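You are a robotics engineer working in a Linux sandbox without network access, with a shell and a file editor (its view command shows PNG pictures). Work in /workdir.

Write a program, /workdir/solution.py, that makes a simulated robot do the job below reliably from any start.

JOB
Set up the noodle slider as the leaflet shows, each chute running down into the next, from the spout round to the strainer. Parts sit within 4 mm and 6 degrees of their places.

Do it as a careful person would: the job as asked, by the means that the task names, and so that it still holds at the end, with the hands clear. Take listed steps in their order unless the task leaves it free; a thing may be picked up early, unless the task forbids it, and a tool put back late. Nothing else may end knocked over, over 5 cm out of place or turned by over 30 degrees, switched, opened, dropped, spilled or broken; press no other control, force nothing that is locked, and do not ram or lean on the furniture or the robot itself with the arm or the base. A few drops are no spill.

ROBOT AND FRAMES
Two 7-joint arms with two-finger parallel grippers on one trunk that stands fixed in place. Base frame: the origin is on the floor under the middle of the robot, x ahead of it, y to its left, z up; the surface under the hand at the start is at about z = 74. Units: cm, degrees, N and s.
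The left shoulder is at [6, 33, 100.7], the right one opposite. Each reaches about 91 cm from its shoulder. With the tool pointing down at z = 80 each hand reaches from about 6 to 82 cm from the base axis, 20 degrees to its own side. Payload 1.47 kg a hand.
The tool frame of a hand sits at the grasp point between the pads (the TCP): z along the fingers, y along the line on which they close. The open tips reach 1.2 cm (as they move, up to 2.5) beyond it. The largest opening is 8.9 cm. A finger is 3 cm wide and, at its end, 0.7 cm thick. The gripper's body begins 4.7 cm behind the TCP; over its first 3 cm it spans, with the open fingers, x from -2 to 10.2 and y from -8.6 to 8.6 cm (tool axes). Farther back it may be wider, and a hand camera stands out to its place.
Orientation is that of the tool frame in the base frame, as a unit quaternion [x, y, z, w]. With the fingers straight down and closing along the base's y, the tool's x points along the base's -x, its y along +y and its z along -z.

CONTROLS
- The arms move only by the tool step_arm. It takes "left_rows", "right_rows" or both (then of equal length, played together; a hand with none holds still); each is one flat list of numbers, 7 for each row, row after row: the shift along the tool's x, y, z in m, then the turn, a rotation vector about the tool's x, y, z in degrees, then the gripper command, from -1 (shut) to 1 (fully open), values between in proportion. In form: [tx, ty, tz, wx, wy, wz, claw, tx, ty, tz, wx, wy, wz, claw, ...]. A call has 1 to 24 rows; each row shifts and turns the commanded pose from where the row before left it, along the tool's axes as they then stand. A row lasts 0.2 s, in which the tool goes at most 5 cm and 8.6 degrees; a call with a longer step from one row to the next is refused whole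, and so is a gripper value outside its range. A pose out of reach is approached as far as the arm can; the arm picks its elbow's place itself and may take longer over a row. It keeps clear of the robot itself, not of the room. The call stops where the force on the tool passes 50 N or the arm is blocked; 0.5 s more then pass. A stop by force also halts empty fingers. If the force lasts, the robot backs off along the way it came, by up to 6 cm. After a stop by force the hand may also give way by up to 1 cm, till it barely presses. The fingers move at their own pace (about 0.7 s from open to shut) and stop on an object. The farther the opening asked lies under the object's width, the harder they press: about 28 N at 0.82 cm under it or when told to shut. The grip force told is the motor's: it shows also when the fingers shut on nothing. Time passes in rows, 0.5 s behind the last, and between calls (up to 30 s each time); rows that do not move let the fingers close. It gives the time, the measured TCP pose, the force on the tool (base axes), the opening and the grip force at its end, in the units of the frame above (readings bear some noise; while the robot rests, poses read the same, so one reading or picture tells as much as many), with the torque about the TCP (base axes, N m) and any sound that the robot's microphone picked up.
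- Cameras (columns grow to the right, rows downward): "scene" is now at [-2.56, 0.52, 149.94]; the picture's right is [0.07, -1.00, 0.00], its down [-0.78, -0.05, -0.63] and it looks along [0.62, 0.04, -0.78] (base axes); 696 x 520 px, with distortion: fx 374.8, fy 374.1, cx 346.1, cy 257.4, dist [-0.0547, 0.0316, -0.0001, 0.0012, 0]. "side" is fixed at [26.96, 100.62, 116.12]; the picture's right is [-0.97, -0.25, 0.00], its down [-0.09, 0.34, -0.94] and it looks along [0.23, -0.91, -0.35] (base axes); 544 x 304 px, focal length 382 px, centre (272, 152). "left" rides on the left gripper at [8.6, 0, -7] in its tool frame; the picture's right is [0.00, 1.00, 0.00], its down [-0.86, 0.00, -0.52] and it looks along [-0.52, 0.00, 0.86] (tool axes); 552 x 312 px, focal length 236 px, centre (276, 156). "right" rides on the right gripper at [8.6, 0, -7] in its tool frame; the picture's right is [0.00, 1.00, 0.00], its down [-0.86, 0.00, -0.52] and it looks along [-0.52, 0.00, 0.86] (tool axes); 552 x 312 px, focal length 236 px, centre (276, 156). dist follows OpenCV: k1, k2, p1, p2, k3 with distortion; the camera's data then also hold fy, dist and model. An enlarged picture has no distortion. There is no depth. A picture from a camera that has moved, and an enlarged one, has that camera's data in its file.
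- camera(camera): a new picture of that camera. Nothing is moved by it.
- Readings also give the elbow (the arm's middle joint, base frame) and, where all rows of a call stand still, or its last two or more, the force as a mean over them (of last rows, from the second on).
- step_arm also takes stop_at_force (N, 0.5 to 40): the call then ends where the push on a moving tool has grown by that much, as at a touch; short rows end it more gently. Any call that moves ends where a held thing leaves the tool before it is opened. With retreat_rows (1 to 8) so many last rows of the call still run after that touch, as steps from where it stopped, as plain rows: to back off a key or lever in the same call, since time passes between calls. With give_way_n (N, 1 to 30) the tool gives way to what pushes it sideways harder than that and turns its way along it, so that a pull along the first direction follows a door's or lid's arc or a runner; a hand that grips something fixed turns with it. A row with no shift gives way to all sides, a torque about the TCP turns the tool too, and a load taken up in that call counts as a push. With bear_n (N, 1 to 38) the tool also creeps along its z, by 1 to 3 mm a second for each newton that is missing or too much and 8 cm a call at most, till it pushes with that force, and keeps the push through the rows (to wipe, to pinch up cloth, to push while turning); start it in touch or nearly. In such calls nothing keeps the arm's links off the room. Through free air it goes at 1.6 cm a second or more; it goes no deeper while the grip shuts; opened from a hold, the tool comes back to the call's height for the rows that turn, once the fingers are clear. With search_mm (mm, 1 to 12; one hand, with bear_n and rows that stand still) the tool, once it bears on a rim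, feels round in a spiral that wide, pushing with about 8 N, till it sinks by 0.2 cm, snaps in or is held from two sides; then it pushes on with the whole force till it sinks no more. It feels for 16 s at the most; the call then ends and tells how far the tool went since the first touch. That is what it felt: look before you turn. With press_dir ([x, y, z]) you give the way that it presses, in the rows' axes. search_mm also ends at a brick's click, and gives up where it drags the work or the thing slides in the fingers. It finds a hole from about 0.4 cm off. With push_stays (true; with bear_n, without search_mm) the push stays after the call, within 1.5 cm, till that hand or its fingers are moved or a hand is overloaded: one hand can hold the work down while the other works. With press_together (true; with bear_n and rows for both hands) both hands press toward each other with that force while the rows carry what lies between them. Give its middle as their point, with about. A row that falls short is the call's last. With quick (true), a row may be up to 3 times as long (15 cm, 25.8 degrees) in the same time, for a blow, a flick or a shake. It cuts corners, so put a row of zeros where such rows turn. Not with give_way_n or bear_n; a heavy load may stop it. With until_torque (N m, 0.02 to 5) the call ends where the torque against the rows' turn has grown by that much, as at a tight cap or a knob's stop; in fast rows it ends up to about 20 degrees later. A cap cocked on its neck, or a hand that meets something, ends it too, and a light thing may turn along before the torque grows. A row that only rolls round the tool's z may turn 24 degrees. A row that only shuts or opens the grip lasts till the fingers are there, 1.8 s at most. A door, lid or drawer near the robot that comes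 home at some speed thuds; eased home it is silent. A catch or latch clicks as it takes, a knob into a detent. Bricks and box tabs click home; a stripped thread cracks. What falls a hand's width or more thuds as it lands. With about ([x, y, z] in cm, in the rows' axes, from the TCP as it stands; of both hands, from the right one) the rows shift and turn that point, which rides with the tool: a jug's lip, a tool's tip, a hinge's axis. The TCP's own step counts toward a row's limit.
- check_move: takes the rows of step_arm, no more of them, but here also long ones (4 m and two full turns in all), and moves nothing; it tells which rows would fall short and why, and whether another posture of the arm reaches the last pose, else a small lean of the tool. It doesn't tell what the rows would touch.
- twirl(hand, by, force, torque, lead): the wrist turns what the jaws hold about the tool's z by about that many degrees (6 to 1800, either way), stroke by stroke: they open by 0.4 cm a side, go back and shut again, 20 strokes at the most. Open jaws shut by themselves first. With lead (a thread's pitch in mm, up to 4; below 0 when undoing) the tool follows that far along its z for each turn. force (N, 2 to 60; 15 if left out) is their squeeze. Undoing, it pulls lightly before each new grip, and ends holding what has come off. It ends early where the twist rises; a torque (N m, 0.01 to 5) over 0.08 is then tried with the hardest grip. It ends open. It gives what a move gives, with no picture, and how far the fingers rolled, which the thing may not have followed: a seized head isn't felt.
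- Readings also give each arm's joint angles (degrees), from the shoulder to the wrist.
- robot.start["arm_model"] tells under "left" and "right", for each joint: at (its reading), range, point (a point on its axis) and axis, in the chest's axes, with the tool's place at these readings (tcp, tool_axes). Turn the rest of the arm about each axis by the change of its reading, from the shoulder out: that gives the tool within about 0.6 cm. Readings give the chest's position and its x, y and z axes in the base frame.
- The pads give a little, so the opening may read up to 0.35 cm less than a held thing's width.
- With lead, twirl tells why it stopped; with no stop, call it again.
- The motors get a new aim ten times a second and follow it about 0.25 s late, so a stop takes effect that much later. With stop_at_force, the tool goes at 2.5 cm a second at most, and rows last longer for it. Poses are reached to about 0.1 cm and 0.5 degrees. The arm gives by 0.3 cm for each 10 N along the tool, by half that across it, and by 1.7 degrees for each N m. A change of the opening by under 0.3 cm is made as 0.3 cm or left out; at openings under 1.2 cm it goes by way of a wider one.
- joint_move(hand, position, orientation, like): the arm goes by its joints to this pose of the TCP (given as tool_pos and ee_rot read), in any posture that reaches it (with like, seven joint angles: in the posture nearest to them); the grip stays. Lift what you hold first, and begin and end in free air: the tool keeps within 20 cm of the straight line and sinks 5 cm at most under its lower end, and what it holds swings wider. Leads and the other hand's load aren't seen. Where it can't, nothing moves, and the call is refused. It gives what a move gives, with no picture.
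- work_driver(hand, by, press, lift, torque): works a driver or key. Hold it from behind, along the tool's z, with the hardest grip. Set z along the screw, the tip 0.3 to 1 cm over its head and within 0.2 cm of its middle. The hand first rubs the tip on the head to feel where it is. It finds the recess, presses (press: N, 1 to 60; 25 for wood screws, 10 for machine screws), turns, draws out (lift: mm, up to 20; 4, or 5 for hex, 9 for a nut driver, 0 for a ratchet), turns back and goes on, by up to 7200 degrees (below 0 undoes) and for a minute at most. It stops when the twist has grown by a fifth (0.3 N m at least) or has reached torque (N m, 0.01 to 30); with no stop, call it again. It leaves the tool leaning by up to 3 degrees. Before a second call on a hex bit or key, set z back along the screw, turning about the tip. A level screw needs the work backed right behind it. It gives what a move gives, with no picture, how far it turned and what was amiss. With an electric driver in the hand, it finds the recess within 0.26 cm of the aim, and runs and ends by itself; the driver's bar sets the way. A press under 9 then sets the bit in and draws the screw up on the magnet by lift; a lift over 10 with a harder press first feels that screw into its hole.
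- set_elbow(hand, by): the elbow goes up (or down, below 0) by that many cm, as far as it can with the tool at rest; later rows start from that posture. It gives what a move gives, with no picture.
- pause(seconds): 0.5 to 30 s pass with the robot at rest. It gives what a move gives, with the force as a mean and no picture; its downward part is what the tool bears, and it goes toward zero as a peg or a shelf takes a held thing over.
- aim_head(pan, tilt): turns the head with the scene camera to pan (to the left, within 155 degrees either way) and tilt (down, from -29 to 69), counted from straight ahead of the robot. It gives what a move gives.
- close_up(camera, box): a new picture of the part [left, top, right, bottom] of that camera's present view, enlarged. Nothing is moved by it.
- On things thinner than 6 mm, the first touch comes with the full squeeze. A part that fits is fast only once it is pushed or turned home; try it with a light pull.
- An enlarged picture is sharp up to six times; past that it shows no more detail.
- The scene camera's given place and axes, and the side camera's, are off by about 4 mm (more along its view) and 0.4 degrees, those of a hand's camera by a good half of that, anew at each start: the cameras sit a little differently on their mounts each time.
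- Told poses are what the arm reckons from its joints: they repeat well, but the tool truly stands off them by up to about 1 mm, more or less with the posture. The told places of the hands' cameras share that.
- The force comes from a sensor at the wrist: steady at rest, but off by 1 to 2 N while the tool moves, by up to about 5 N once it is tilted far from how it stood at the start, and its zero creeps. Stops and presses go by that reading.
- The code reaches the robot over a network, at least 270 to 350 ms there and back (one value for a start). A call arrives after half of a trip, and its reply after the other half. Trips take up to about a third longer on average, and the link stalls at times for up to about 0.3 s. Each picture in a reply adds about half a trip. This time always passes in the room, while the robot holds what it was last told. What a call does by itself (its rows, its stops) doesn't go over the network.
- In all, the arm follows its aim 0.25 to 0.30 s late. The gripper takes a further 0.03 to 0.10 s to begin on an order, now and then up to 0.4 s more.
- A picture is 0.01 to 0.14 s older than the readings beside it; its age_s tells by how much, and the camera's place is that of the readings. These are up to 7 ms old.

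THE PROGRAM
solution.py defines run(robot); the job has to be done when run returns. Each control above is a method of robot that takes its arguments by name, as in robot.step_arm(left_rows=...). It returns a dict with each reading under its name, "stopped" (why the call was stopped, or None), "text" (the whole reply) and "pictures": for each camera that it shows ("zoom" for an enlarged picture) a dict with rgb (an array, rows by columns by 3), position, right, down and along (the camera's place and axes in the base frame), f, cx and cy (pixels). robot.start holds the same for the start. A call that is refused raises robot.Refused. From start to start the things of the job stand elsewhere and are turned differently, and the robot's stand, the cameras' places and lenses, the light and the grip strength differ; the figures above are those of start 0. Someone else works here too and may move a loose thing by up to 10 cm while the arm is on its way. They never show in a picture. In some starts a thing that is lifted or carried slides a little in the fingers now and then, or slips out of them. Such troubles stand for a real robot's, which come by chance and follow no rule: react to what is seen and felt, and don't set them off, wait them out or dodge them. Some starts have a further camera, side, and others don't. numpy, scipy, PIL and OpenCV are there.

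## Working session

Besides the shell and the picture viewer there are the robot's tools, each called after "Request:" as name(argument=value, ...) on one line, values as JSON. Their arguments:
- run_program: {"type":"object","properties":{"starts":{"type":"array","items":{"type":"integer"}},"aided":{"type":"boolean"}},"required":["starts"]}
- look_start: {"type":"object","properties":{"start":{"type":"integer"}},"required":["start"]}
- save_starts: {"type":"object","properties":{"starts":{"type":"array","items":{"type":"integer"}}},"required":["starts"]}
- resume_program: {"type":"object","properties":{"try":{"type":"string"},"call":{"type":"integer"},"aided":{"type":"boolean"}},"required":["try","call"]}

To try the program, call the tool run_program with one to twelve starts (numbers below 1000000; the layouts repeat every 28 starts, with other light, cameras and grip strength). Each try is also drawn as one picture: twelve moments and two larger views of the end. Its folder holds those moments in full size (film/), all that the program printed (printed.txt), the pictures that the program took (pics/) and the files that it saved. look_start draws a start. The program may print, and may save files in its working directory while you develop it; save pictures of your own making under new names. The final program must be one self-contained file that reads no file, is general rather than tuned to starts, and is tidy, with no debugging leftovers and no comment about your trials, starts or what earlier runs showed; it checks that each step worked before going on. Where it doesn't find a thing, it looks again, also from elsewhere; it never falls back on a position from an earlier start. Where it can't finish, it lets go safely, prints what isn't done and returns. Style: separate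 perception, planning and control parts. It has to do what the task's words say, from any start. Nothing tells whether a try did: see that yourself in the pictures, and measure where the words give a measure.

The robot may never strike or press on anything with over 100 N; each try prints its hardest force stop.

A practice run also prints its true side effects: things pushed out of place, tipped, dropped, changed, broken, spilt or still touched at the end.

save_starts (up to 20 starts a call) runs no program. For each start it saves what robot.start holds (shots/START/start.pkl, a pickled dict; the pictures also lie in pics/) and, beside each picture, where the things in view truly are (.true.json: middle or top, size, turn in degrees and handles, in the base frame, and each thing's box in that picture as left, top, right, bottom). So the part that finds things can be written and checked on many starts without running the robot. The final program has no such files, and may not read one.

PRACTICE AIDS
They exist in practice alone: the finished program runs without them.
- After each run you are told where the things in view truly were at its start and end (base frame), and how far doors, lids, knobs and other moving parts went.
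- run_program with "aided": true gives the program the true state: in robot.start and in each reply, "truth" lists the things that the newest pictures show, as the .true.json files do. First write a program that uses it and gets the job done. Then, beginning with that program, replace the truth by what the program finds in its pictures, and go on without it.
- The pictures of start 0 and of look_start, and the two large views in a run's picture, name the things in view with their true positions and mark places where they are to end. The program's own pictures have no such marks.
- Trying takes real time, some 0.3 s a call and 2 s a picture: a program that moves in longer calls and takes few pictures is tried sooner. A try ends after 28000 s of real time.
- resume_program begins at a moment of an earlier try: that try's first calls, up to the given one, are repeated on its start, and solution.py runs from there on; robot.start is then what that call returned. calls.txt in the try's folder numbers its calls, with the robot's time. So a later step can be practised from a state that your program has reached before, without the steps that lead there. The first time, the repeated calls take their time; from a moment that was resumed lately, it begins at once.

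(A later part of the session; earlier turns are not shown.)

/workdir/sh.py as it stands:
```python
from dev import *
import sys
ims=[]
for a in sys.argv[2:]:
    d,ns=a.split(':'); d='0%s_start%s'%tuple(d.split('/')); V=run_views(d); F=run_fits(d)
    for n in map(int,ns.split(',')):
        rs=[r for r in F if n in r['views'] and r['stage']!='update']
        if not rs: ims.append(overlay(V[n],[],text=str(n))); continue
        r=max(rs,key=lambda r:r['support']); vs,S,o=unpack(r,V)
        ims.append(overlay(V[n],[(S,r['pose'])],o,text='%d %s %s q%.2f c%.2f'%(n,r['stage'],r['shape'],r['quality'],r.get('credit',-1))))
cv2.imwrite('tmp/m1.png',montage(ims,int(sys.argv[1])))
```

```bash
cd /workdir && cat src/40_planning.py
```

```text
# ------------------------------------------------------------------ planning

SHOULDERS = {"left": np.array([6.0, 33.0, 100.7]), "right": np.array([6.0, -33.0, 100.7])}
UPPER_ARM, FOREARM = np.array([5.25, 29.3]), np.array([-7.75, 34.25])     # across and along each link
WRIST_OFFSET, TOOL_LENGTH = 7.6, 24.68
HOVER = 7.0
FAR = 3.0


@dataclass
class Postures:
    joints: np.ndarray
    links: np.ndarray         # the elbow, the wrist and the back of the hand
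    strain: np.ndarray        # 0 where the arm is at ease, over 1 where it can't hold the pose


def postures(side, tools):
    """The arm's postures, elbow up, for an array of tool poses."""
    tools = np.reshape(tools, (-1, 4, 4))
    along = tools[:, :3, 2]
    back = tools[:, :3, 3] - TOOL_LENGTH * along - SHOULDERS[side]
    (upper, fore), (kink1, kink2) = np.hypot(*np.transpose([UPPER_ARM, FOREARM])), np.arctan2(*np.transpose([UPPER_ARM, FOREARM]))
    forearm = unit(back * (1, 1, 0))
    for _ in range(10):
        wrist = back + WRIST_OFFSET * unit(np.sum(forearm * along, 1, keepdims=True) * along - forearm)
        span, outward = np.linalg.norm(wrist, axis=1), unit(wrist * (1, 1, 0))
        bend = np.arccos(np.clip((span ** 2 - upper ** 2 - fore ** 2) / (2 * upper * fore), -1, 1))
        lift = np.arccos(wrist[:, 2] / span) - np.arctan2(fore * np.sin(bend), upper + fore * np.cos(bend))
        pitch = (lift + bend - kink2)[:, None]
        forearm = np.sin(pitch) * outward + np.cos(pitch) * Z
    sideways = np.cross(Z, outward)
    hand = np.stack([np.cross(sideways, forearm), sideways, forearm], 1) @ (tools[:, :3, :3] * (-1, -1, 1))
    mirror = -1 if side == "left" else 1
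    joints = np.degrees(np.column_stack([
        mirror * np.arctan2(wrist[:, 1], wrist[:, 0]), lift - kink1, 0 * lift, bend + kink1 - kink2,
        mirror * np.arctan2(hand[:, 1, 2], hand[:, 0, 2]), np.arccos(np.clip(hand[:, 2, 2], -1, 1)),
        mirror * np.arctan2(hand[:, 2, 1], -hand[:, 2, 0])]))
    elbow = upper * (np.sin(lift)[:, None] * outward + np.cos(lift)[:, None] * Z)
    strain = np.max([0 * span, (span - (upper + fore - 6)) / 4.5, (joints[:, 3] - 155) / 18, (35 - joints[:, 5]) / 23,
                     (np.abs(joints[:, 4]) - 45) / 55, (np.abs(joints[:, 6]) - 105) / 45], axis=0)
    return Postures(joints, np.stack([elbow, wrist, back], 1) + SHOULDERS[side], strain)


def limb_bodies(side, tool):
    """The upper arm and the forearm, from the elbow out."""
    elbow, wrist, _ = postures(side, tool).links[0]
    return [(LIMB_SHAPE, pointing(elbow, end)) for end in (SHOULDERS[side], wrist)]


def poses_between(side, start, goal, shares):
    """Tool poses on the straight way; the hand rolls the way round that the wrist allows."""
    yaws, swings = [], []
    for pose, roll in zip((start, goal), postures(side, [start, goal]).joints[:, 6]):
        swings.append(unit(np.cross(-Z, pose[:3, 2])) * (180 - tilt_of(pose)))
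        about = heading(pose[:3, 3] - SHOULDERS[side]) + (roll if side == "left" else -roll)
        yaws.append(about + wrap(heading((turn(-swings[-1]) @ pose)[:, 0]) - about))
    shares = np.asarray(shares, float)[:, None]
    swing = Rotation.from_rotvec(swings[0] + shares * (swings[1] - swings[0]), degrees=True)
    roll = Rotation.from_rotvec((180 + yaws[0] + shares * (yaws[1] - yaws[0])) * Z, degrees=True)
    poses = np.tile(np.eye(4), (len(shares), 1, 1))
    poses[:, :3, :3] = (swing * roll).as_matrix() @ DOWN[:3, :3]
    poses[:, :3, 3] = start[:3, 3] + shares * (goal[:3, 3] - start[:3, 3])
    return poses


def sweep_between(side, start, goal):
    """How far the tool goes and turns on the straight way."""
    poses = poses_between(side, start, goal, np.linspace(0, 1, 5))
    return distance_between(start, goal), 4 * max(map(angle_between, poses, poses[1:]))


def straight_in(tool):
    """Tool poses on the way from the hover to a grasp."""
    return [tool @ shift(z=-back) for back in (0, 1.5, 3, 5, HOVER)]


class Load:
    """The hand at some opening, with the shape that it may hold and that shape's pose in the tool frame."""

    def __init__(self, opening, shape=None, pose=None):
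        self.boxes = np.concatenate([finger_boxes(opening), HAND_BOXES])
        self.opening, self.shape, self.pose = opening, shape, pose


class Obstacles:
    def __init__(self, bodies, table=-np.inf):
        self.points = np.vstack([np.empty((0, 3))] + [apply(pose, shape.cloud) for shape, pose in bodies]).astype(np.float32)
        self.table = table

    def box_gap(self, frame, boxes):
        local = (self.points - frame[:3, 3].astype(np.float32)) @ frame[:3, :3].astype(np.float32)
        for axis in (2, 1, 0):
            local = local[(local[:, axis] > boxes[:, 0, axis].min() - FAR) & (local[:, axis] < boxes[:, 1, axis].max() + FAR)]
        outside = np.maximum(np.maximum(boxes[:, 0] - local[:, None], local[:, None] - boxes[:, 1]), 0)
        lowest = frame[2, 3] + (boxes * frame[2, :3]).min(1).sum(1).min()
        return min(lowest - self.table, np.sqrt((outside ** 2).sum(2).min(initial=FAR ** 2)))

    def link_gap(self, start, end, radius):
        lowest = min(start[2], end[2]) - radius
        points = self.points[self.points[:, 2] > lowest - FAR] - start
        share = np.clip(points @ (end - start) / np.sum((end - start) ** 2), 0, 1)
        nearest = np.linalg.norm(points - share[:, None] * (end - start), axis=1).min(initial=FAR + radius)
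        return min(lowest - self.table, nearest - radius)

    def gap(self, tool, links, load):
        """The clearance of arm, hand and load, up to FAR."""
        elbow, wrist, back = links
        gaps = [self.box_gap(tool, load.boxes), self.link_gap(elbow, wrist, 7.0), self.link_gap(wrist, back, 5.5),
                self.link_gap(back, apply(tool, (0, 0, -19)), 5.0)]
        if load.shape is not None:
            gaps.append(self.box_gap(tool @ load.pose, load.shape.boxes))
        return min(gaps)

    def least_gap(self, side, tools, load):
        return min(self.gap(tool, links, load) for tool, links in zip(tools, postures(side, tools).links))

    def hand_gap(self, tool, opening):
        """The clearance of the hand alone, on its straight way to or from the pose."""
        return min(self.box_gap(pose, Load(opening).boxes) for pose in straight_in(tool))


def plan_route(side, start, goal, load, obstacles, caution=1.0):
    """The shortest of the clear ways that rise, pass at most one via point and come down; None if none is.
    With less caution it passes things closer and strains the arm more."""
    ends = [(pose, obstacles.least_gap(side, [pose], load)) for pose in (start, goal)]
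    if ends[1][1] < 0.02:
        return None
    most_strain = max(1.45 - 0.45 * caution, postures(side, [start, goal]).strain.max() + 0.05)
    rises = (0, 3, 6, 10, 15, 21, 28)
    nodes = [shift(z=rise) @ pose for pose in (start, goal) for rise in rises]
    middle = poses_between(side, start, goal, [0.5])[0]
    for x, y, z in itertools.product((32, 42, 52, 62)[load.shape is not None:], (-20, -10, 0, 10, 20), (14, 22, 30, 38, 46)):
        nodes.append(make_pose((x, middle[1, 3] + y, obstacles.table + z), middle[:3, :3]))

    @cache
    def clear(a, b):
        length, angle = sweep_between(side, nodes[a], nodes[b])
        tools = poses_between(side, nodes[a], nodes[b], np.linspace(0, 1, int(length / 1.5 + angle / 6) + 2))
        posture = postures(side, tools)
        if posture.strain.max() > most_strain:
            return False
        for k in sorted(range(len(tools)), key=lambda k: (k % 4, -k)):
            needed = min(2.2, 3 * caution, *(gap - 0.15 + 0.12 * caution * max(distance_between(tools[k], end) - 2, 0) for end, gap in ends))
            if obstacles.gap(tools[k], posture.links[k], load) < needed:
                return False
        return True

    count, places = len(rises), np.array(nodes)[:, :3, 3]
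    lengths = np.linalg.norm(places[:, None] - places, axis=2)
    vias = [[]] + [[k] for k in range(2 * count, len(nodes)) if postures(side, nodes[k]).strain[0] < 1]
    routes = [list(dict.fromkeys([0, up, *via, count + down, count]))
              for up in range(count) for down in range(count) for via in vias]
    for route in sorted(routes, key=lambda r: lengths[r[:-1], r[1:]].sum() + 3 * len(r) + 12 * (max(r) >= 2 * count)):
        legs = list(zip(route, route[1:]))
        if all(clear(*leg) for leg in [legs[0], legs[-1]] + legs[1:-1]):
            return [nodes[k] for k in route[1:]]
    return None


def high_over(side, point):
    """An easy pose, fingers down, above all things on the table and as nearly over the point as the arm reaches."""
    out = (point - SHOULDERS[side])[:2]
    return shift(*SHOULDERS[side][:2], 113) @ turn(Z, heading(out)) @ shift(np.clip(np.linalg.norm(out), 31, 53)) @ turn(Z, 180) @ DOWN


def cheapest(options, estimate, cost):
    """Gives the options of finite cost, the cheapest first; estimate is a lower bound that is quick to get."""
    waiting = []
    for number, option in enumerate(sorted(options, key=estimate)):
        while waiting and waiting[0][0] <= estimate(option):
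            yield heapq.heappop(waiting)[2]
        if cost(option) < np.inf:
            heapq.heappush(waiting, (cost(option), number, option))
    yield from (option for _, _, option in sorted(waiting))


def crowding(gap, least):
    """The cost of a clearance."""
    return 2.5 * max(1 - gap / 1.8, 0) if gap > least else np.inf


def effort_of(side, tools, lift, steepest=60):
    """The cost of coming straight to each of the tool poses and rising from it."""
    strain = np.max([postures(side, t).strain for t in (tools, tools @ shift(z=-HOVER), shift(z=lift) @ tools)], axis=0)
    slant = np.degrees(np.arccos(np.clip(-tools[:, 2, 2], -1, 1)))
    return np.where((strain < 1) & (slant < steepest), 2 * strain ** 2 + slant / 48 + (np.maximum(slant - 40, 0) / 30) ** 2, np.inf)


@dataclass(eq=False)
class Reach:
    """A hand's way to a thing in some pose."""
    side: str
    thing: Thing
    grasp: Grasp
    tool: np.ndarray
    obstacles: Obstacles
    effort: float = 0.0

    @classmethod
    def options(cls, thing, pose, grasps, obstacles):
        tools = pose @ np.array([grasp.pose for grasp in grasps])
        return [cls(side, thing, grasp, tool, obstacles, effort + grasp.cost / 2) for side in SHOULDERS
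                for grasp, tool, effort in zip(grasps, tools, effort_of(side, tools, thing.kind.lift)) if effort < np.inf]

    @property
    def above(self):
        return shift(z=self.thing.kind.lift) @ self.tool

    def resembles(self, other):
        return self.side == other.side and distance_between(self.tool, other.tool) < 1 and angle_between(self.tool, other.tool) < 10

    def clearance(self, spare):
        """The room round the hand while its fingers are open by that much more than the thing's width."""
        if self.obstacles.least_gap(self.side, [self.tool], Load(self.grasp.width)) < 0.05:
            return 0.0
        tools = straight_in(self.tool) + [self.above] * (not self.thing.held_by)
        return self.obstacles.least_gap(self.side, tools, Load(self.grasp.width + spare))


class Taking(Reach):
    @cached_property
    def room(self):
        """The clearance and the opening with which the fingers come in best."""
        own, best = Obstacles([(self.thing.kind.shape, self.tool @ invert(self.grasp.pose))]), (0.0, None)
        for spare in (2.4, 1.6, 1.0):
            if best[0] < spare / 2:
                gap = min(self.clearance(spare), 0.75 * spare)
                if gap > best[0] + 0.1 and own.hand_gap(self.tool, self.grasp.width + spare) > 0.15:
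                    best = gap, self.grasp.width + spare
        return best

    @property
    def cost(self):
        return self.effort + crowding(self.room[0], 0.15)

    def leads_to(self, tool, caution):
        """Whether the lifted thing can be carried to this tool pose."""
        load = Load(self.grasp.width, self.thing.kind.shape, invert(self.grasp.pose))
        return plan_route(self.side, self.above, tool, load, self.obstacles, caution) is not None


class Setting(Reach):
    @cached_property
    def cost(self):
        return self.effort + crowding(self.clearance(0.3), 0.05)


@dataclass
class Plan:
    """How a part is taken and set down: by one hand, or by two with a handover between them."""
    taking: Taking
    setting: Setting

    @property
    def estimate(self):
        return self.taking.effort + self.setting.effort + angle_between(self.taking.tool, self.setting.tool) / 400

    @property
    def cost(self):
        known = self.estimate + self.setting.cost - self.setting.effort
        return known + self.taking.cost - self.taking.effort if known < np.inf else known


def hands_fit(giving, taking):
    """The room that two hands have on one part while the one comes in and the other leaves."""
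    if giving.pose[:3, 2] @ taking.pose[:3, 2] > 0.75:
        return 0.0
    gap = Obstacles(hand_bodies(giving.pose, giving.width)).hand_gap(taking.pose, taking.width + 1.6)
    return gap and min(gap, Obstacles(hand_bodies(taking.pose, taking.width)).hand_gap(giving.pose, giving.width + 1.0) + 0.2)


class Planner:
    """Plans how a loose part gets to its place; bias(reach) makes some reaches cost more."""

    def __init__(self, scene, thing, place, obstacles, bias=lambda reach: 0):
        self.scene, self.thing, self.obstacles, self.bias = scene, thing, obstacles, bias
        self.settings = self.reaches(Setting, place, thing.kind.grasps)

    def reaches(self, sort, pose, grasps):
        reaches = sort.options(self.thing, pose, grasps, self.obstacles)
        for reach in reaches:
            reach.effort += self.bias(reach)
        return reaches

    def in_one_hand(self):
        """The plans without a handover, the best first."""
        plans = [Plan(taking, setting) for taking in self.reaches(Taking, self.thing.pose, self.thing.kind.grasps)
                 for setting in self.settings if (taking.side, taking.grasp.family) == (setting.side, setting.grasp.family)]
        return cheapest(plans, attrgetter("estimate"), attrgetter("cost"))

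    def direct(self):
        return next((plan for plan in itertools.islice(self.in_one_hand(), 8) if plan.taking.leads_to(plan.setting.above, 1.0)), None)

    def by_handover(self):
        """Where no handover suits any taking, the plan at least gets the part lifted out to a better place."""
        takings = self.reaches(Taking, self.thing.pose, self.thing.kind.pinches + self.thing.kind.grasps)
        takings = list(itertools.islice(cheapest(takings, attrgetter("effort"), attrgetter("cost")), 30))
        pairs = ((taking, handover) for taking in takings if (handover := self.handover(taking.side, taking.grasp))
                 and taking.leads_to(handover.pose @ taking.grasp.pose, 0.3))
        if found := list(itertools.islice(pairs, 6)):
            taking, handover = min(found, key=lambda pair: pair[0].cost + pair[1].cost)
            return Plan(taking, handover.setting)
        settings = cheapest(self.settings, attrgetter("effort"), attrgetter("cost"))
        return next((Plan(takings[0], setting) for setting in settings if takings and setting.side != takings[0].side), None)

    def handover(self, side, giving):
        """How the other hand takes the part over from this one, which holds it by the given grasp."""
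        fit = cache(lambda grasp: crowding(hands_fit(giving, grasp), 0.5))
        options = [(setting, grasp) for setting in self.settings if setting.side != side
                   for grasp in self.thing.kind.grasps if grasp.family == setting.grasp.family]

        def cost(option):
            return fit(option[1]) + option[0].cost if fit(option[1]) < np.inf else np.inf

        tried = set()
        for setting, grasp in cheapest(options, lambda option: option[0].effort, cost):
            if grasp not in tried and len(tried) < 3:
                tried.add(grasp)
                if meeting := self.meeting({side: giving, setting.side: grasp}):
                    return Handover(grasp, meeting[1], setting, meeting[0] + cost((setting, grasp)))
        return None

    @cached_property
    def meeting_points(self):
        """Points in the air with their costs: low ones over a bare stretch of the table are best."""
        spots = [np.array([x, y, self.scene.table]) for x in range(34, 63, 7) for y in range(-32, 33, 8)]
        tall = self.obstacles.points[self.obstacles.points[:, 2] > self.scene.table + 1.5, :2]
        return [(height / 10 + 2 * (np.linalg.norm(tall - spot[:2], axis=1).min() < 6), shift(*spot + height * Z))
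                for spot in spots if self.scene.on_table(spot, 10) for height in (10, 15, 21, 28)]

    def meeting(self, grasps):
        """The cost and the part's pose at which the two hands best hold it by these grasps; None if there is none."""
        left, right = (grasps[side].pose for side in ("left", "right"))
        across = unit(right[:3, 2] - left[:3, 2])
        ahead = unit(np.cross(left[:3, 2] + right[:3, 2] + 0.01 * left[:3, 0], across))
        level = make_pose(rotation=[ahead, across, np.cross(ahead, across)]) @ shift(*-self.thing.kind.shape.centre)
        attitudes = [turn(Z, yaw) @ turn(X, roll) @ turn(Y, pitch) @ level
                     for yaw, roll, pitch in itertools.product((0, 30, -30, 60, -60), (0, 20, -20), range(0, 360, 30))]
        attitudes = [pose for pose in attitudes if max((pose @ left)[2, 2], (pose @ right)[2, 2]) < 0.2]
        costs, points = zip(*self.meeting_points)
        costs, poses = np.repeat(costs, len(attitudes)), (np.array(points)[:, None] @ np.reshape(attitudes, (-1, 4, 4))).reshape(-1, 4, 4)
        for side, grasp in grasps.items():
            usable = costs < np.inf
            costs[usable] += effort_of(side, poses[usable] @ grasp.pose, 0, steepest=102)
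        ranking = np.argsort(costs)[:min(80, np.sum(costs < np.inf))]
        return next(((costs[k], poses[k]) for k in ranking if self.has_room(poses[k], grasps)), None)

    def has_room(self, pose, grasps):
        """Whether the part in this pose and the arms that hold it keep clear of all things and of each other."""
        ways = {side: straight_in(pose @ grasp.pose)[::4] for side, grasp in grasps.items()}
        left, right = (postures(side, ways[side]).links[0, 1] for side in ("left", "right"))
        if left[1] - right[1] < 15 or self.obstacles.box_gap(pose, self.thing.kind.shape.boxes) < 2.2:
            return False
        return all(obstacles.least_gap(side, ways[side], Load(grasps[side].width + 1.6)) > 2.2
                   for side, other in itertools.permutations(grasps)
                   for obstacles in (self.obstacles, Obstacles(limb_bodies(other, ways[other][0]))))


@dataclass
class Handover:
    grasp: Grasp              # of the hand that takes over
    pose: np.ndarray          # of the part while both hold it
    setting: Setting
    cost: float


def rank_parts(scene, step):
    """The loose parts that suit the step; first the one that leaves the best choice for the like steps to come."""
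    parts = scene.loose(step.kind)
    if len(parts) < 2:
        return parts
    steps, costs = [s for s in scene.undone() if s.kind is step.kind], {}
    for (k, later), part in itertools.product(enumerate(steps), parts):
        mounted = [(s.kind.shape, scene.base.pose @ s.place) for s in steps[:k]]
        obstacles = Obstacles([thing.body for thing in scene.placed(*(parts if k else [part]))] + mounted, scene.table)
        plan = next(Planner(scene, part, scene.base.pose @ later.place, obstacles).in_one_hand(), None)
        costs[part, k] = plan.cost if plan else 20 if k else 50
    orders = sorted(itertools.permutations(parts), key=lambda order: sum(costs[part, k] for k, part in enumerate(order)))
    return list(dict.fromkeys(order[0] for order in orders))


def resting_places(scene, thing, origin):
    """Poses in which a held thing can be left: in the holder, on a bare spot upright or as it lay, or where it lay."""
    kind, points = thing.kind, Obstacles([other.body for other in scene.placed()]).points[:, :2]
    origins = [] if origin is None else [origin]
    for hole in HOLDER_HOLES * (kind in RODS and not scene.holder.lost):
        poses = [scene.holder.pose @ hole @ shift(z=-PEG_LENGTH) @ symmetry for symmetry in kind.symmetries()]
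        yield from (pose for pose in poses if not scene.taken(pose))
    attitudes = [make_pose(rotation=pose[:3, :3]) @ shift(*-kind.shape.centre) for pose in (np.eye(4), *origins)]
    spots = [np.array([x, y, scene.table]) for x in range(32, 65, 4) for y in range(-44, 45, 4)]
    rooms = [np.linalg.norm(points - spot[:2], axis=1).min() - kind.shape.radius for spot in spots]
    for room, spot in sorted(zip(rooms, spots), key=lambda item: np.linalg.norm(item[1] - thing.centre) - 5 * min(item[0], 8)):
        if room > 2 and scene.on_table(spot, kind.shape.radius + 5):
            for attitude, yaw in itertools.product(attitudes, (0, 45, -45, 90, -90, 180)):
                yield shift(*spot) @ shift(z=-kind.shape.bottom(attitude)) @ turn(Z, yaw) @ attitude
    yield from origins


class SeatSearch:
    """Where a seat may lie off its measured place, as far as tries that came down on its rim have told."""

    def __init__(self, kind, seat):
        sides = max(kind.turns, 4)
        self.kind, self.walls = kind, np.array([(seat @ turn(Z, 360 * k / sides))[:2, 0] for k in range(sides)])
        self.offsets = kind.play * np.mgrid[-4:4.1:0.25, -4:4.1:0.25].reshape(2, -1).T
        self.chances = (1 + np.sum((self.offsets / kind.play) ** 2, axis=1)) ** -2

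    def catching(self, aim, walls):
        """For each offset of the seat, the chance that a try at the aim comes down on one of these walls."""
        return 0.5 + 0.5 * np.tanh(2.5 * ((aim - self.offsets) @ walls.T).max(1) / self.kind.play - 0.75)

    def aim(self):
        likely = self.offsets[np.argsort(-self.chances)[:100]]
        return min(likely, key=lambda aim: self.catching(aim, self.walls) @ self.chances)

    def note_miss(self, aim, touch):
        """touch is how far off its axis the part was borne; on a peg that is too little to tell the side."""
        touched = self.walls[self.walls @ touch > 0.9]
        if self.kind.entry == PEG_LENGTH or not len(touched):
            touched = self.walls
        self.chances = self.chances * (0.15 * self.catching(aim, self.walls) + 0.85 * self.catching(aim, touched))


def plan_viewpoints(side, point, distance, count, obstacles):
    """Tool poses, as different as can be, from which the empty hand's camera looks at the point."""
    azimuth = heading(point - SHOULDERS[side])
    tools = []
    for pitch, roll in itertools.product((10, -5, 25, 40), (0, 45, -45, 95, -95)):
        camera = shift(*point) @ turn(Z, azimuth + 180 + roll) @ turn(Y, CAMERA_PITCH - pitch) @ DOWN
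        camera[:3, :3] = (camera @ CAMERA_MOUNT)[:3, :3]
        tool = camera @ shift(z=-distance) @ invert(CAMERA_MOUNT)
        if postures(side, tool).strain[0] < 0.7 and obstacles.least_gap(side, [tool], Load(8.8)) > 2.5:
            tools.append(tool)
    chosen = tools[:1]
    while len(chosen) < min(count, len(tools)):
        chosen.append(max(tools, key=lambda tool: min(
            angle_between(tool, other) + 3 * distance_between(tool @ CAMERA_MOUNT, other @ CAMERA_MOUNT) for other in chosen)))
    return sorted(chosen, key=lambda tool: postures(side, tool).joints[0, 6])


def plan_glances(side, tool, opening, landmarks, obstacles, bodies):
    """Tool poses on either side of the given one, turned like it, from which the camera sees the landmarks."""
    level = turn(Z, heading(tool[:, 1]) - 90)

    def merit(offset):
        pose = shift(*apply(level, offset)) @ tool
        to_camera = invert(pose @ CAMERA_MOUNT)
        seen = apply(to_camera, landmarks)
        rays = seen / seen[:, 2:]
        depths = cast_rays(rays, [(shape, to_camera @ place) for shape, place in [(finger_shape(opening), pose), *bodies]])[0]
        share = np.mean((depths > seen[:, 2] - 0.3) & (np.abs(rays[:, :2]) < (1.05, 0.58)).all(1) & (seen[:, 2] > 0))
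        return share - 0.03 * np.linalg.norm(np.abs(offset) - (0, 4.5, 0)), pose

    glances = []
    for sign in (1, -1):
        offsets = itertools.product((-6, -3, 0, 3, 6), sign * np.array([2.5, 4.5, 7]), (0, 2, 4, 8))
        poses = (pose for _, pose in sorted(map(merit, offsets), key=itemgetter(0), reverse=True)
                 if postures(side, pose).strain[0] < 1 and obstacles.least_gap(side, [pose], Load(opening)) > 1.7)
        glances += itertools.islice(poses, 1)
    return glances
```

```bash
cd /workdir && python sh.py 3 36/34:279,280,287,288,74,75
```

```text
(no output)
```

```bash
cd /workdir && cat src/30_perception.py
```

```text
# ---------------------------------------------------------------- perception

# A tone is log(red / green), log(blue / green) and log brightness; these count from the table's.
TABLE_TONE = np.array([0.26, -0.36, 4.35])
PALETTE = [(WOOD, 0.0, 0.0, 0.0), (WOOD, -0.12, 0.16, 0.25), (BEECH, -0.08, -0.02, 0.48),
           (BLUE, -0.49, 0.43, 0.5), (GREEN, -0.55, -0.40, -0.25), (PALE, -0.26, -0.04, 0.45),
           (RED, 0.70, 0.12, -0.95), (YELLOW, -0.02, -0.60, -0.1), (GREY, -0.26, 0.32, -0.1),
           (WHITE, -0.23, 0.26, 0.6), (DARK, -0.18, 0.24, -1.15), (TEAL, -1.25, 0.30, -0.25)]
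PLATE_CAST = np.array([-0.47, 0.415])
NOTHING = -1


def tone_of(rgb):
    logs = np.log(np.maximum(rgb, 0) + 8)
    return np.stack([logs[..., 0] - logs[..., 1], logs[..., 2] - logs[..., 1], logs.mean(-1)], -1)


def table_tone(rgb, expected):
    """The table's tone in a picture, or the expected one where little of the table shows."""
    tones = tone_of(rgb[::4, ::4].astype(np.float32)).reshape(-1, 3)
    found = np.array(expected, float)
    for width in (0.16, 0.1):
        alike = np.linalg.norm(tones[:, :2] - found[:2], axis=1) < width
        if alike.mean() < 0.08:
            return np.array(expected, float)
        found = np.median(tones[alike], axis=0)
    return found


def camera_pose(picture):
    axes = np.column_stack([picture["right"], picture["down"], picture["along"]])
    left, _, right = np.linalg.svd(axes)
    return make_pose(picture["position"], left @ right)


class View:
    """A picture without distortion, the pose of its camera and the table's tone in it."""

    def __init__(self, picture, pose, tone):
        self.rgb = np.asarray(picture["rgb"], np.float32)
        self.focal, self.middle = picture["f"], np.array([picture["cx"], picture["cy"]]) - 0.5
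        self.size = np.array(self.rgb.shape[1::-1])
        self.pose, self.tone = pose, tone
        self.screens = []         # (shape, pose) of the fingers and what they held at the time

    def hiders(self, shape, others):
        """What may hide the shape, in the camera's frame."""
        to_camera = invert(self.pose)
        return [(s, to_camera @ p) for s, p in (*others, *(screen for screen in self.screens if screen[0] is not shape))]

    def pixels(self, local):
        return self.middle + self.focal * local[..., :2] / np.maximum(local[..., 2:], 0.5)

    def project(self, points):
        return self.pixels(apply(invert(self.pose), points))

    def rays(self, pixels):
        flat = (np.asarray(pixels, float) - self.middle) / self.focal
        return np.concatenate([flat, np.ones_like(flat[..., :1])], -1)

    def on_level(self, pixels, z):
        """Where the rays through these pixels meet the level plane at z."""
        ways = self.rays(pixels) @ self.pose[:3, :3].T
        return self.pose[:3, 3] + ways * (z - self.pose[2, 3]) / np.minimum(ways[..., 2:], -1e-3)

    def shows(self, pixels, border=3):
        return np.all((pixels >= border) & (pixels <= self.size - 1 - border), axis=-1)

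    def likeness(self, rgb, spread=0.08, shade=0.5):
        """How like each colour of the palette these pixel values are, from 0 to 1."""
        tones = tone_of(rgb)
        width = spread ** 2 + (2.2 * np.exp(-tones[..., 2])) ** 2
        tones = tones - self.tone.astype(np.float32)
        result = np.zeros((TEAL + 1,) + width.shape, np.float32)
        for colour, red, blue, light in PALETTE:
            off = ((tones[..., 0] - red) ** 2 + (tones[..., 1] - blue) ** 2)
            off = off / (width + 0.06 * (red ** 2 + blue ** 2) * (colour in (GREEN, RED, YELLOW, TEAL)))
            result[colour] = np.maximum(result[colour], np.exp(-0.5 * (off + ((tones[..., 2] - light) / shade) ** 2)))
        return result

    def chance(self, colours, scale):
        """For each pixel of the scaled picture, the chance that it has one of these colours."""
        small = cv2.resize(self.rgb, None, fx=scale, fy=scale, interpolation=cv2.INTER_AREA)
        likeness = self.likeness(small)
        return likeness[list(colours)].sum(0) / (likeness.sum(0) + 1e-3)

    def print_chance(self, scale):
        """The same for printed paper, which is white with fine dark lines all over."""
        grey, white = self.rgb.mean(2), cv2.blur(self.chance([WHITE], 1.0), (5, 5))
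        lines = cv2.morphologyEx(grey, cv2.MORPH_BLACKHAT, np.ones((5, 5))) > 0.15 * (grey + 20)
        chance = np.minimum(cv2.blur(lines.astype(np.float32), (9, 9)) / 0.15, 1) * np.minimum(white / 0.4, 1)
        return cv2.resize(chance, None, fx=scale, fy=scale, interpolation=cv2.INTER_AREA)


def cast_rays(rays, bodies):
    """Depth and colour of what each ray meets first; bodies are (shape, pose in the camera's frame)."""
    nearness, colours = np.zeros(len(rays)), np.full(len(rays), NOTHING)
    ways = unit(rays)
    for shape, pose in bodies:
        centre = apply(pose, shape.centre)
        near = np.nonzero(centre @ centre - np.maximum(ways @ centre, 0) ** 2 < shape.radius ** 2)[0]
        if not len(near):
            continue
        facing = np.nonzero(shape.normals @ invert(pose)[:3, 3] > shape.offsets + 1e-4)[0]
        triangles = apply(pose, shape.corners)[shape.faces[facing]].transpose(0, 2, 1)
        solid = np.abs(np.linalg.det(triangles)) > 1e-9
        if not solid.any():
            continue
        inverses = np.linalg.inv(triangles[solid]).astype(np.float32)
        a, b, c = (rays[near].astype(np.float32) @ inverses[:, k].T for k in range(3))
        hits = (a + b + c) * (np.minimum(np.minimum(a, b), c) >= -1e-6)
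        first = hits.argmax(1)
        found = hits[np.arange(len(near)), first]
        closer = found > nearness[near]
        nearness[near[closer]] = found[closer]
        colours[near[closer]] = shape.colours[facing[solid][first[closer]]]
    return 1 / np.maximum(nearness, 1e-6), colours


def visible_edges(view, shape, pose, others, most=450):
    """Points on the shape's edges in view, their normals in the picture and the colours on both sides."""
    local = invert(view.pose) @ pose
    front = (shape.normals @ invert(local)[:3, 3] > shape.offsets)[shape.edge_faces]
    edges = shape.edges[(front[:, 0] != front[:, 1]) | (shape.creases & front.any(1))]
    ends = apply(local, shape.corners)[edges]
    ahead = ends[..., 2].min(1) > 1
    edges, ends = edges[ahead], ends[ahead]
    spans = np.diff(view.pixels(ends), axis=1)[:, 0]
    lengths = np.linalg.norm(spans, axis=1)
    marks = np.concatenate([[0], np.cumsum(lengths)])
    at = np.arange(1.5, marks[-1], 3.0)
    k = np.searchsorted(marks, at) - 1
    share = (at - marks[k]) / lengths[k]
    share = (share * ends[k, 0, 2] / (share * ends[k, 0, 2] + (1 - share) * ends[k, 1, 2]))[:, None]
    points = shape.corners[edges[k, 0]] * (1 - share) + shape.corners[edges[k, 1]] * share
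    keep = np.nonzero(view.shows(view.pixels(apply(local, points))))[0]
    keep = keep[::1 + len(keep) // (2 * most)]
    points, normals = points[keep], unit(spans[k[keep]])[:, ::-1] * (-1, 1)
    seen = apply(local, points)
    pixels = view.pixels(seen)
    rays = view.rays(np.concatenate([pixels, pixels - 1.7 * normals, pixels + 1.7 * normals]))
    depths, colours = cast_rays(rays, [(shape, local), *view.hiders(shape, others)])
    free = depths[:len(seen)] > seen[:, 2] - 0.06
    return points[free], normals[free], colours.reshape(3, -1)[1:, free]


def edge_candidates(view, pixels, normals, sides, reach, count=4):
    """Offsets along each normal at which the picture has an edge, and how well each suits the colours."""
    half = int(reach) + 4
    steps = np.arange(-half, half + 0.25, 0.5)
    profile = 0
    for aside in (-1.2, 0, 1.2):
        grid = pixels[:, None] + steps[:, None] * normals[:, None] + aside * normals[:, None, ::-1] * (1, -1)
        grid = grid.astype(np.float32)
        profile += cv2.remap(view.rgb, grid[..., 0], grid[..., 1], cv2.INTER_CUBIC, None, cv2.BORDER_REPLICATE) / 3
    slope = 2 * np.linalg.norm(gaussian_filter1d(profile, 1.4, axis=1, order=1), axis=2)
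    peaks = (slope >= np.roll(slope, 1, 1)) & (slope > np.roll(slope, -1, 1)) & (np.abs(steps) <= reach)
    contrast = (slope / (profile.mean(2) + 30)) ** 2
    likeness = view.likeness(gaussian_filter1d(profile, 1.0, axis=1), spread=0.13, shade=0.9)
    rows = np.arange(len(pixels))
    weights = peaks * contrast / (contrast + 0.035 ** 2)
    for own, other, lag in ((sides[0], sides[1], 4), (sides[1], sides[0], -4)):
        suits = np.where((own == NOTHING)[:, None], 1 - 0.75 * likeness[other, rows], 0.15 + 0.85 * likeness[own, rows])
        weights = weights * np.roll(suits, lag, 1)
    best = np.clip(np.argsort(-weights, axis=1)[:, :count], 1, len(steps) - 2)
    before, top, after = (slope[rows[:, None], best + d] for d in (-1, 0, 1))
    fraction = np.clip(0.5 * (before - after) / np.minimum(before - 2 * top + after, -1e-6), -0.5, 0.5)
    return steps[best] + 0.5 * fraction, weights[rows[:, None], best]


@dataclass
class Fit:
    pose: np.ndarray
    quality: float = 0.0      # the share of the outline that lies on edges of the picture
    support: float = 0.0      # the same for all edges, weighted by how well their colours suit
    firmness: float = 0.0     # the same share in the direction of shift that is confirmed least
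    covariance: np.ndarray = None


def align_edges(slopes, offsets, weights, start, widths, tries):
    """The change of the unknowns (each with a unit prior) that brings most points onto candidates."""
    size = len(start)
    spread = np.random.default_rng(0).normal(size=(tries, size)) * np.linspace(0, 1.2, tries)[:, None]
    changes, products = spread, np.einsum("mi,mj->mij", slopes, slopes).reshape(len(slopes), -1)
    trust = min(0.25, 60 / len(slopes))
    for number, width in enumerate(widths):
        misses = offsets - (changes @ slopes.T)[..., None]
        pull = weights * np.exp(-0.5 * np.minimum((misses / width) ** 2, 40))
        total = pull.sum(2) + 0.06
        if number and number % 3 == 0 and len(changes) > 4:
            scores = trust * np.log(total).sum(1) - 0.5 * np.sum((start + changes) ** 2, axis=1)
            keep = np.argsort(-scores)[:max(4, len(changes) // 2)]
            changes, pull, total = changes[keep], pull[keep], total[keep]
        pull *= (trust / width ** 2 / total)[..., None]
        information = (pull.sum(2) @ products).reshape(-1, size, size) + np.eye(size)
        changes = np.linalg.solve(information, ((pull * offsets).sum(2) @ slopes - start)[..., None])[..., 0]
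    best = np.argmax(trust * np.log(total).sum(1) - 0.5 * np.sum((start + changes) ** 2, axis=1))
    return changes[best], information[best]


def fit_pose(views, shape, guess, spread, others=(), axes=None):
    """Fits the shape's edges to the views. spread says how far the guess may be off along and
    about the axes of a frame, by default level ones through the shape's centre."""
    axes = shift(*apply(guess, shape.centre)) if axes is None else axes
    spread, held = np.asarray(spread, float), invert(axes) @ guess

    def pose_at(unknowns):
        return axes @ nudged(np.eye(4), unknowns * spread) @ held

    unknowns = np.zeros(6)
    for stage, limit in enumerate((45, 7, 3)):
        pose, found = pose_at(unknowns), []
        for view in views:
            points, normals, sides = visible_edges(view, shape, pose, others)
            if len(points) < 3:
                continue
            pixels = view.project(apply(pose, points))
            slopes = np.stack([np.sum((view.project(apply(pose_at(unknowns + step), points)) - pixels) * normals, 1)
                               for step in 0.01 * np.eye(6)], 1) * 100
            reach = np.clip(2.2 * np.percentile(np.linalg.norm(slopes, axis=1), 80), 3, limit)
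            found.append((slopes, *edge_candidates(view, pixels, normals, sides, reach), sides[0] != sides[1],
                          np.full(len(points), reach)))
        if sum(len(f[0]) for f in found) < 15:
            return Fit(guess)
        slopes, offsets, weights, outline, reach = map(np.concatenate, zip(*found))
        widths = np.geomspace(max(reach.mean() / 4, 0.8), 0.8 if stage == 0 else 0.55, 13 if stage == 0 else 7)
        change, information = align_edges(slopes, offsets, weights, unknowns, widths, 32 if stage == 0 else 1)
        unknowns = unknowns + change
    match = np.max(weights * np.exp(-0.5 * ((offsets - (slopes @ change)[:, None]) / 0.9) ** 2), axis=1)
    if outline.sum() < 10:
        return Fit(guess)
    good, shifts = np.minimum(match[outline] / 0.25, 1), slopes[outline, :3] / spread[:3]
    firmness = eigvalsh(shifts.T * good @ shifts, shifts.T @ shifts + 1e-3 * np.eye(3))[0]
    return Fit(pose_at(unknowns), good.mean(), match.mean(), firmness, np.linalg.inv(information) * np.outer(spread, spread))


def draw_outline(canvas, view, shape, pose, scale, origin=(0, 0)):
    for hull in shape.hulls:
        pixels = (view.project(apply(pose, hull)) + 0.5) * scale - 0.5 - origin
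        corners = np.round(np.clip(pixels, -4000, 4000) * 8).astype(np.int32)
        cv2.fillConvexPoly(canvas, cv2.convexHull(corners), 1, cv2.LINE_8, 3)
    return canvas


def match_outline(view, kind, attitudes, level, region, explained):
    """Places where the shape, standing on the level in one of the attitudes, covers a patch of its
    own colours. Gives (score, pose), best first; region(point) says where it may stand."""
    shape, tile, margin = kind.shape, 24, 100
    distance = np.linalg.norm(view.on_level(view.size / 2, level) - view.pose[:3, 3])
    scale = min(1.0, distance / view.focal / max(0.16, shape.radius / 30))
    chance = view.print_chance(scale) if kind is LEAFLET else view.chance(set(shape.colours) - {DARK}, scale)
    hidden = np.zeros(chance.shape, np.uint8)
    for other, pose in (*explained, *view.screens):
        draw_outline(hidden, view, other, pose, scale)
    hidden = cv2.dilate(hidden, np.ones((2, 2))) > 0
    evidence = np.pad(chance * ~hidden, margin)
    chance = np.pad(np.where(hidden, np.float32(0.4), chance), margin, constant_values=0.4)
    found = []
    for top, left in itertools.product(range(0, hidden.shape[0], tile), range(0, hidden.shape[1], tile)):
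        middle = (np.array([left, top]) + tile / 2 + 0.5) / scale - 0.5
        if evidence[top + margin - 3:top + margin + tile + 3, left + margin - 3:left + margin + tile + 3].sum() < 15:
            continue
        for attitude in attitudes:
            centre = apply(attitude, shape.centre)
            point = view.on_level(middle, level + centre[2])
            depth = apply(invert(view.pose), point)[2]
            half = int(1.25 * shape.radius * view.focal * scale / max(depth, 1)) + 5
            if half > margin - tile or not region(point):
                continue
            origin = np.array([left, top]) + tile // 2 - half
            inside = draw_outline(np.zeros((2 * half + 1,) * 2, np.uint8), view, shape,
                                  shift(*(point - centre)) @ attitude, scale, origin)
            band = cv2.dilate(inside, np.ones((7, 7))) - inside
            template = (inside / max(inside.sum(), 1) - 0.8 * band / max(band.sum(), 1)).astype(np.float32)
            window = chance[top + margin - half:, left + margin - half:][:tile + 2 * half, :tile + 2 * half]
            _, score, _, (x, y) = cv2.minMaxLoc(cv2.matchTemplate(window, template, cv2.TM_CCORR))
            if score > 0.25:
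                point = view.on_level((np.array([left + x, top + y]) + 0.5) / scale - 0.5, level + centre[2])
                found.append((score, shift(*(point - centre)) @ attitude))
    return sorted(found, key=lambda item: -item[0])



class Silhouette:
    """Where a view has colours of a shape that the known bodies don't account for."""

    def __init__(self, view, shape, others):
        self.view, self.shape, self.scale = view, shape, 280 / view.size[0]
        colours = sorted(set(shape.colours))
        maps = np.stack([view.chance([colour], self.scale) for colour in colours])
        rows, columns = np.indices(maps.shape[1:])
        pixels = (np.column_stack([columns.ravel(), rows.ravel()]) + 0.5) / self.scale - 0.5
        depths, expected = cast_rays(view.rays(pixels), view.hiders(shape, others))
        explained = cv2.dilate(np.isin(expected, colours).reshape(rows.shape).astype(np.uint8), np.ones((3, 3))) > 0
        values = np.minimum(2.0 * maps.sum(0) + 0.5 * maps - 1, np.where(explained, 0.05, 2))
        self.values = np.stack([cv2.GaussianBlur(value.astype(np.float32), (0, 0), 0.8) for value in values])
        self.depths = depths.reshape(rows.shape)
        self.layers = np.searchsorted(colours, shape.colours[shape.samples[1]])

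    def pixels(self, count, random):
        """Pixels drawn from the unexplained patches."""
        weights = np.maximum(cv2.blur(self.values.max(0), (3, 3)), 0).astype(float) ** 2 + 1e-9
        rows, columns = np.unravel_index(random.choice(weights.size, count, p=weights.ravel() / weights.sum()), weights.shape)
        return (np.column_stack([columns, rows]) + 0.5) / self.scale - 0.5

    def scores(self, rotations, positions):
        """How much of these patches, less how much else, the shape covers in each of many poses."""
        points, faces = self.shape.samples
        to_camera = invert(self.view.pose).astype(np.float32)
        turned = (to_camera[:3, :3] @ rotations).transpose(0, 2, 1)
        local = points.astype(np.float32) @ turned + apply(to_camera, positions).astype(np.float32)[:, None]
        facing = np.maximum(-np.sum(self.shape.normals[faces].astype(np.float32) @ turned * local, 2), 0)
        columns, rows = ((self.view.pixels(local) + 0.5) * self.scale).astype(int).transpose(2, 0, 1)
        inside = (rows > 0) & (rows < self.depths.shape[0]) & (columns > 0) & (columns < self.depths.shape[1])
        rows, columns = rows * inside, columns * inside
        shown = inside & (local[..., 2] < self.depths[rows, columns] + 0.4)
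        return 4 * np.mean(facing / np.maximum(local[..., 2], 1) * shown * self.values[self.layers, rows, columns], 1)


def match_silhouettes(views, shape, others, table, region):
    """Poses of any attitude in which the shape accounts best for patches of its colours in the views.
    Gives (score, pose), best first; region(points) says where its middle may be."""
    silhouettes, random = [Silhouette(view, shape, others) for view in views], np.random.default_rng(0)
    spokes = shape.samples[0] - shape.centre

    def judge(rotations, centres):
        matrices = rotations.as_matrix().astype(np.float32)
        centres[:, 2] = np.maximum(centres[:, 2], table - (matrices[:, 2] @ spokes.T).min(1))
        origins = centres - matrices @ shape.centre
        scores = np.mean([silhouette.scores(matrices, origins) for silhouette in silhouettes], axis=0)
        return scores - 0.004 * (centres[:, 2] - table) - 9 * ~region(centres)

    count = 6000 // len(views)
    centres = np.vstack([s.view.on_level(s.pixels(count, random), table + 1 + random.exponential(4, (count, 1))) for s in silhouettes])
    rotations = Rotation.random(len(centres), 0)
    scores = judge(rotations, centres)
    for keep, step in zip(np.geomspace(500, 40, 22).astype(int), np.geomspace(1.0, 0.12, 22)):
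        best = np.repeat(np.argsort(-scores)[:keep], 8)
        noise = step * random.normal(size=(len(best), 6)) * np.tile(np.linspace(0, 1.2, 8), keep)[:, None]
        rotations, centres = rotations[best] * Rotation.from_rotvec(0.45 * noise[:, 3:]), centres[best] + noise[:, :3]
        scores = judge(rotations, centres)
        best = 8 * np.arange(keep) + scores.reshape(keep, 8).argmax(1)
        rotations, centres, scores = rotations[best], centres[best], scores[best]
    return [(scores[k], make_pose(centres[k], rotations[k].as_matrix()) @ shift(*-shape.centre)) for k in np.argsort(-scores)]
```

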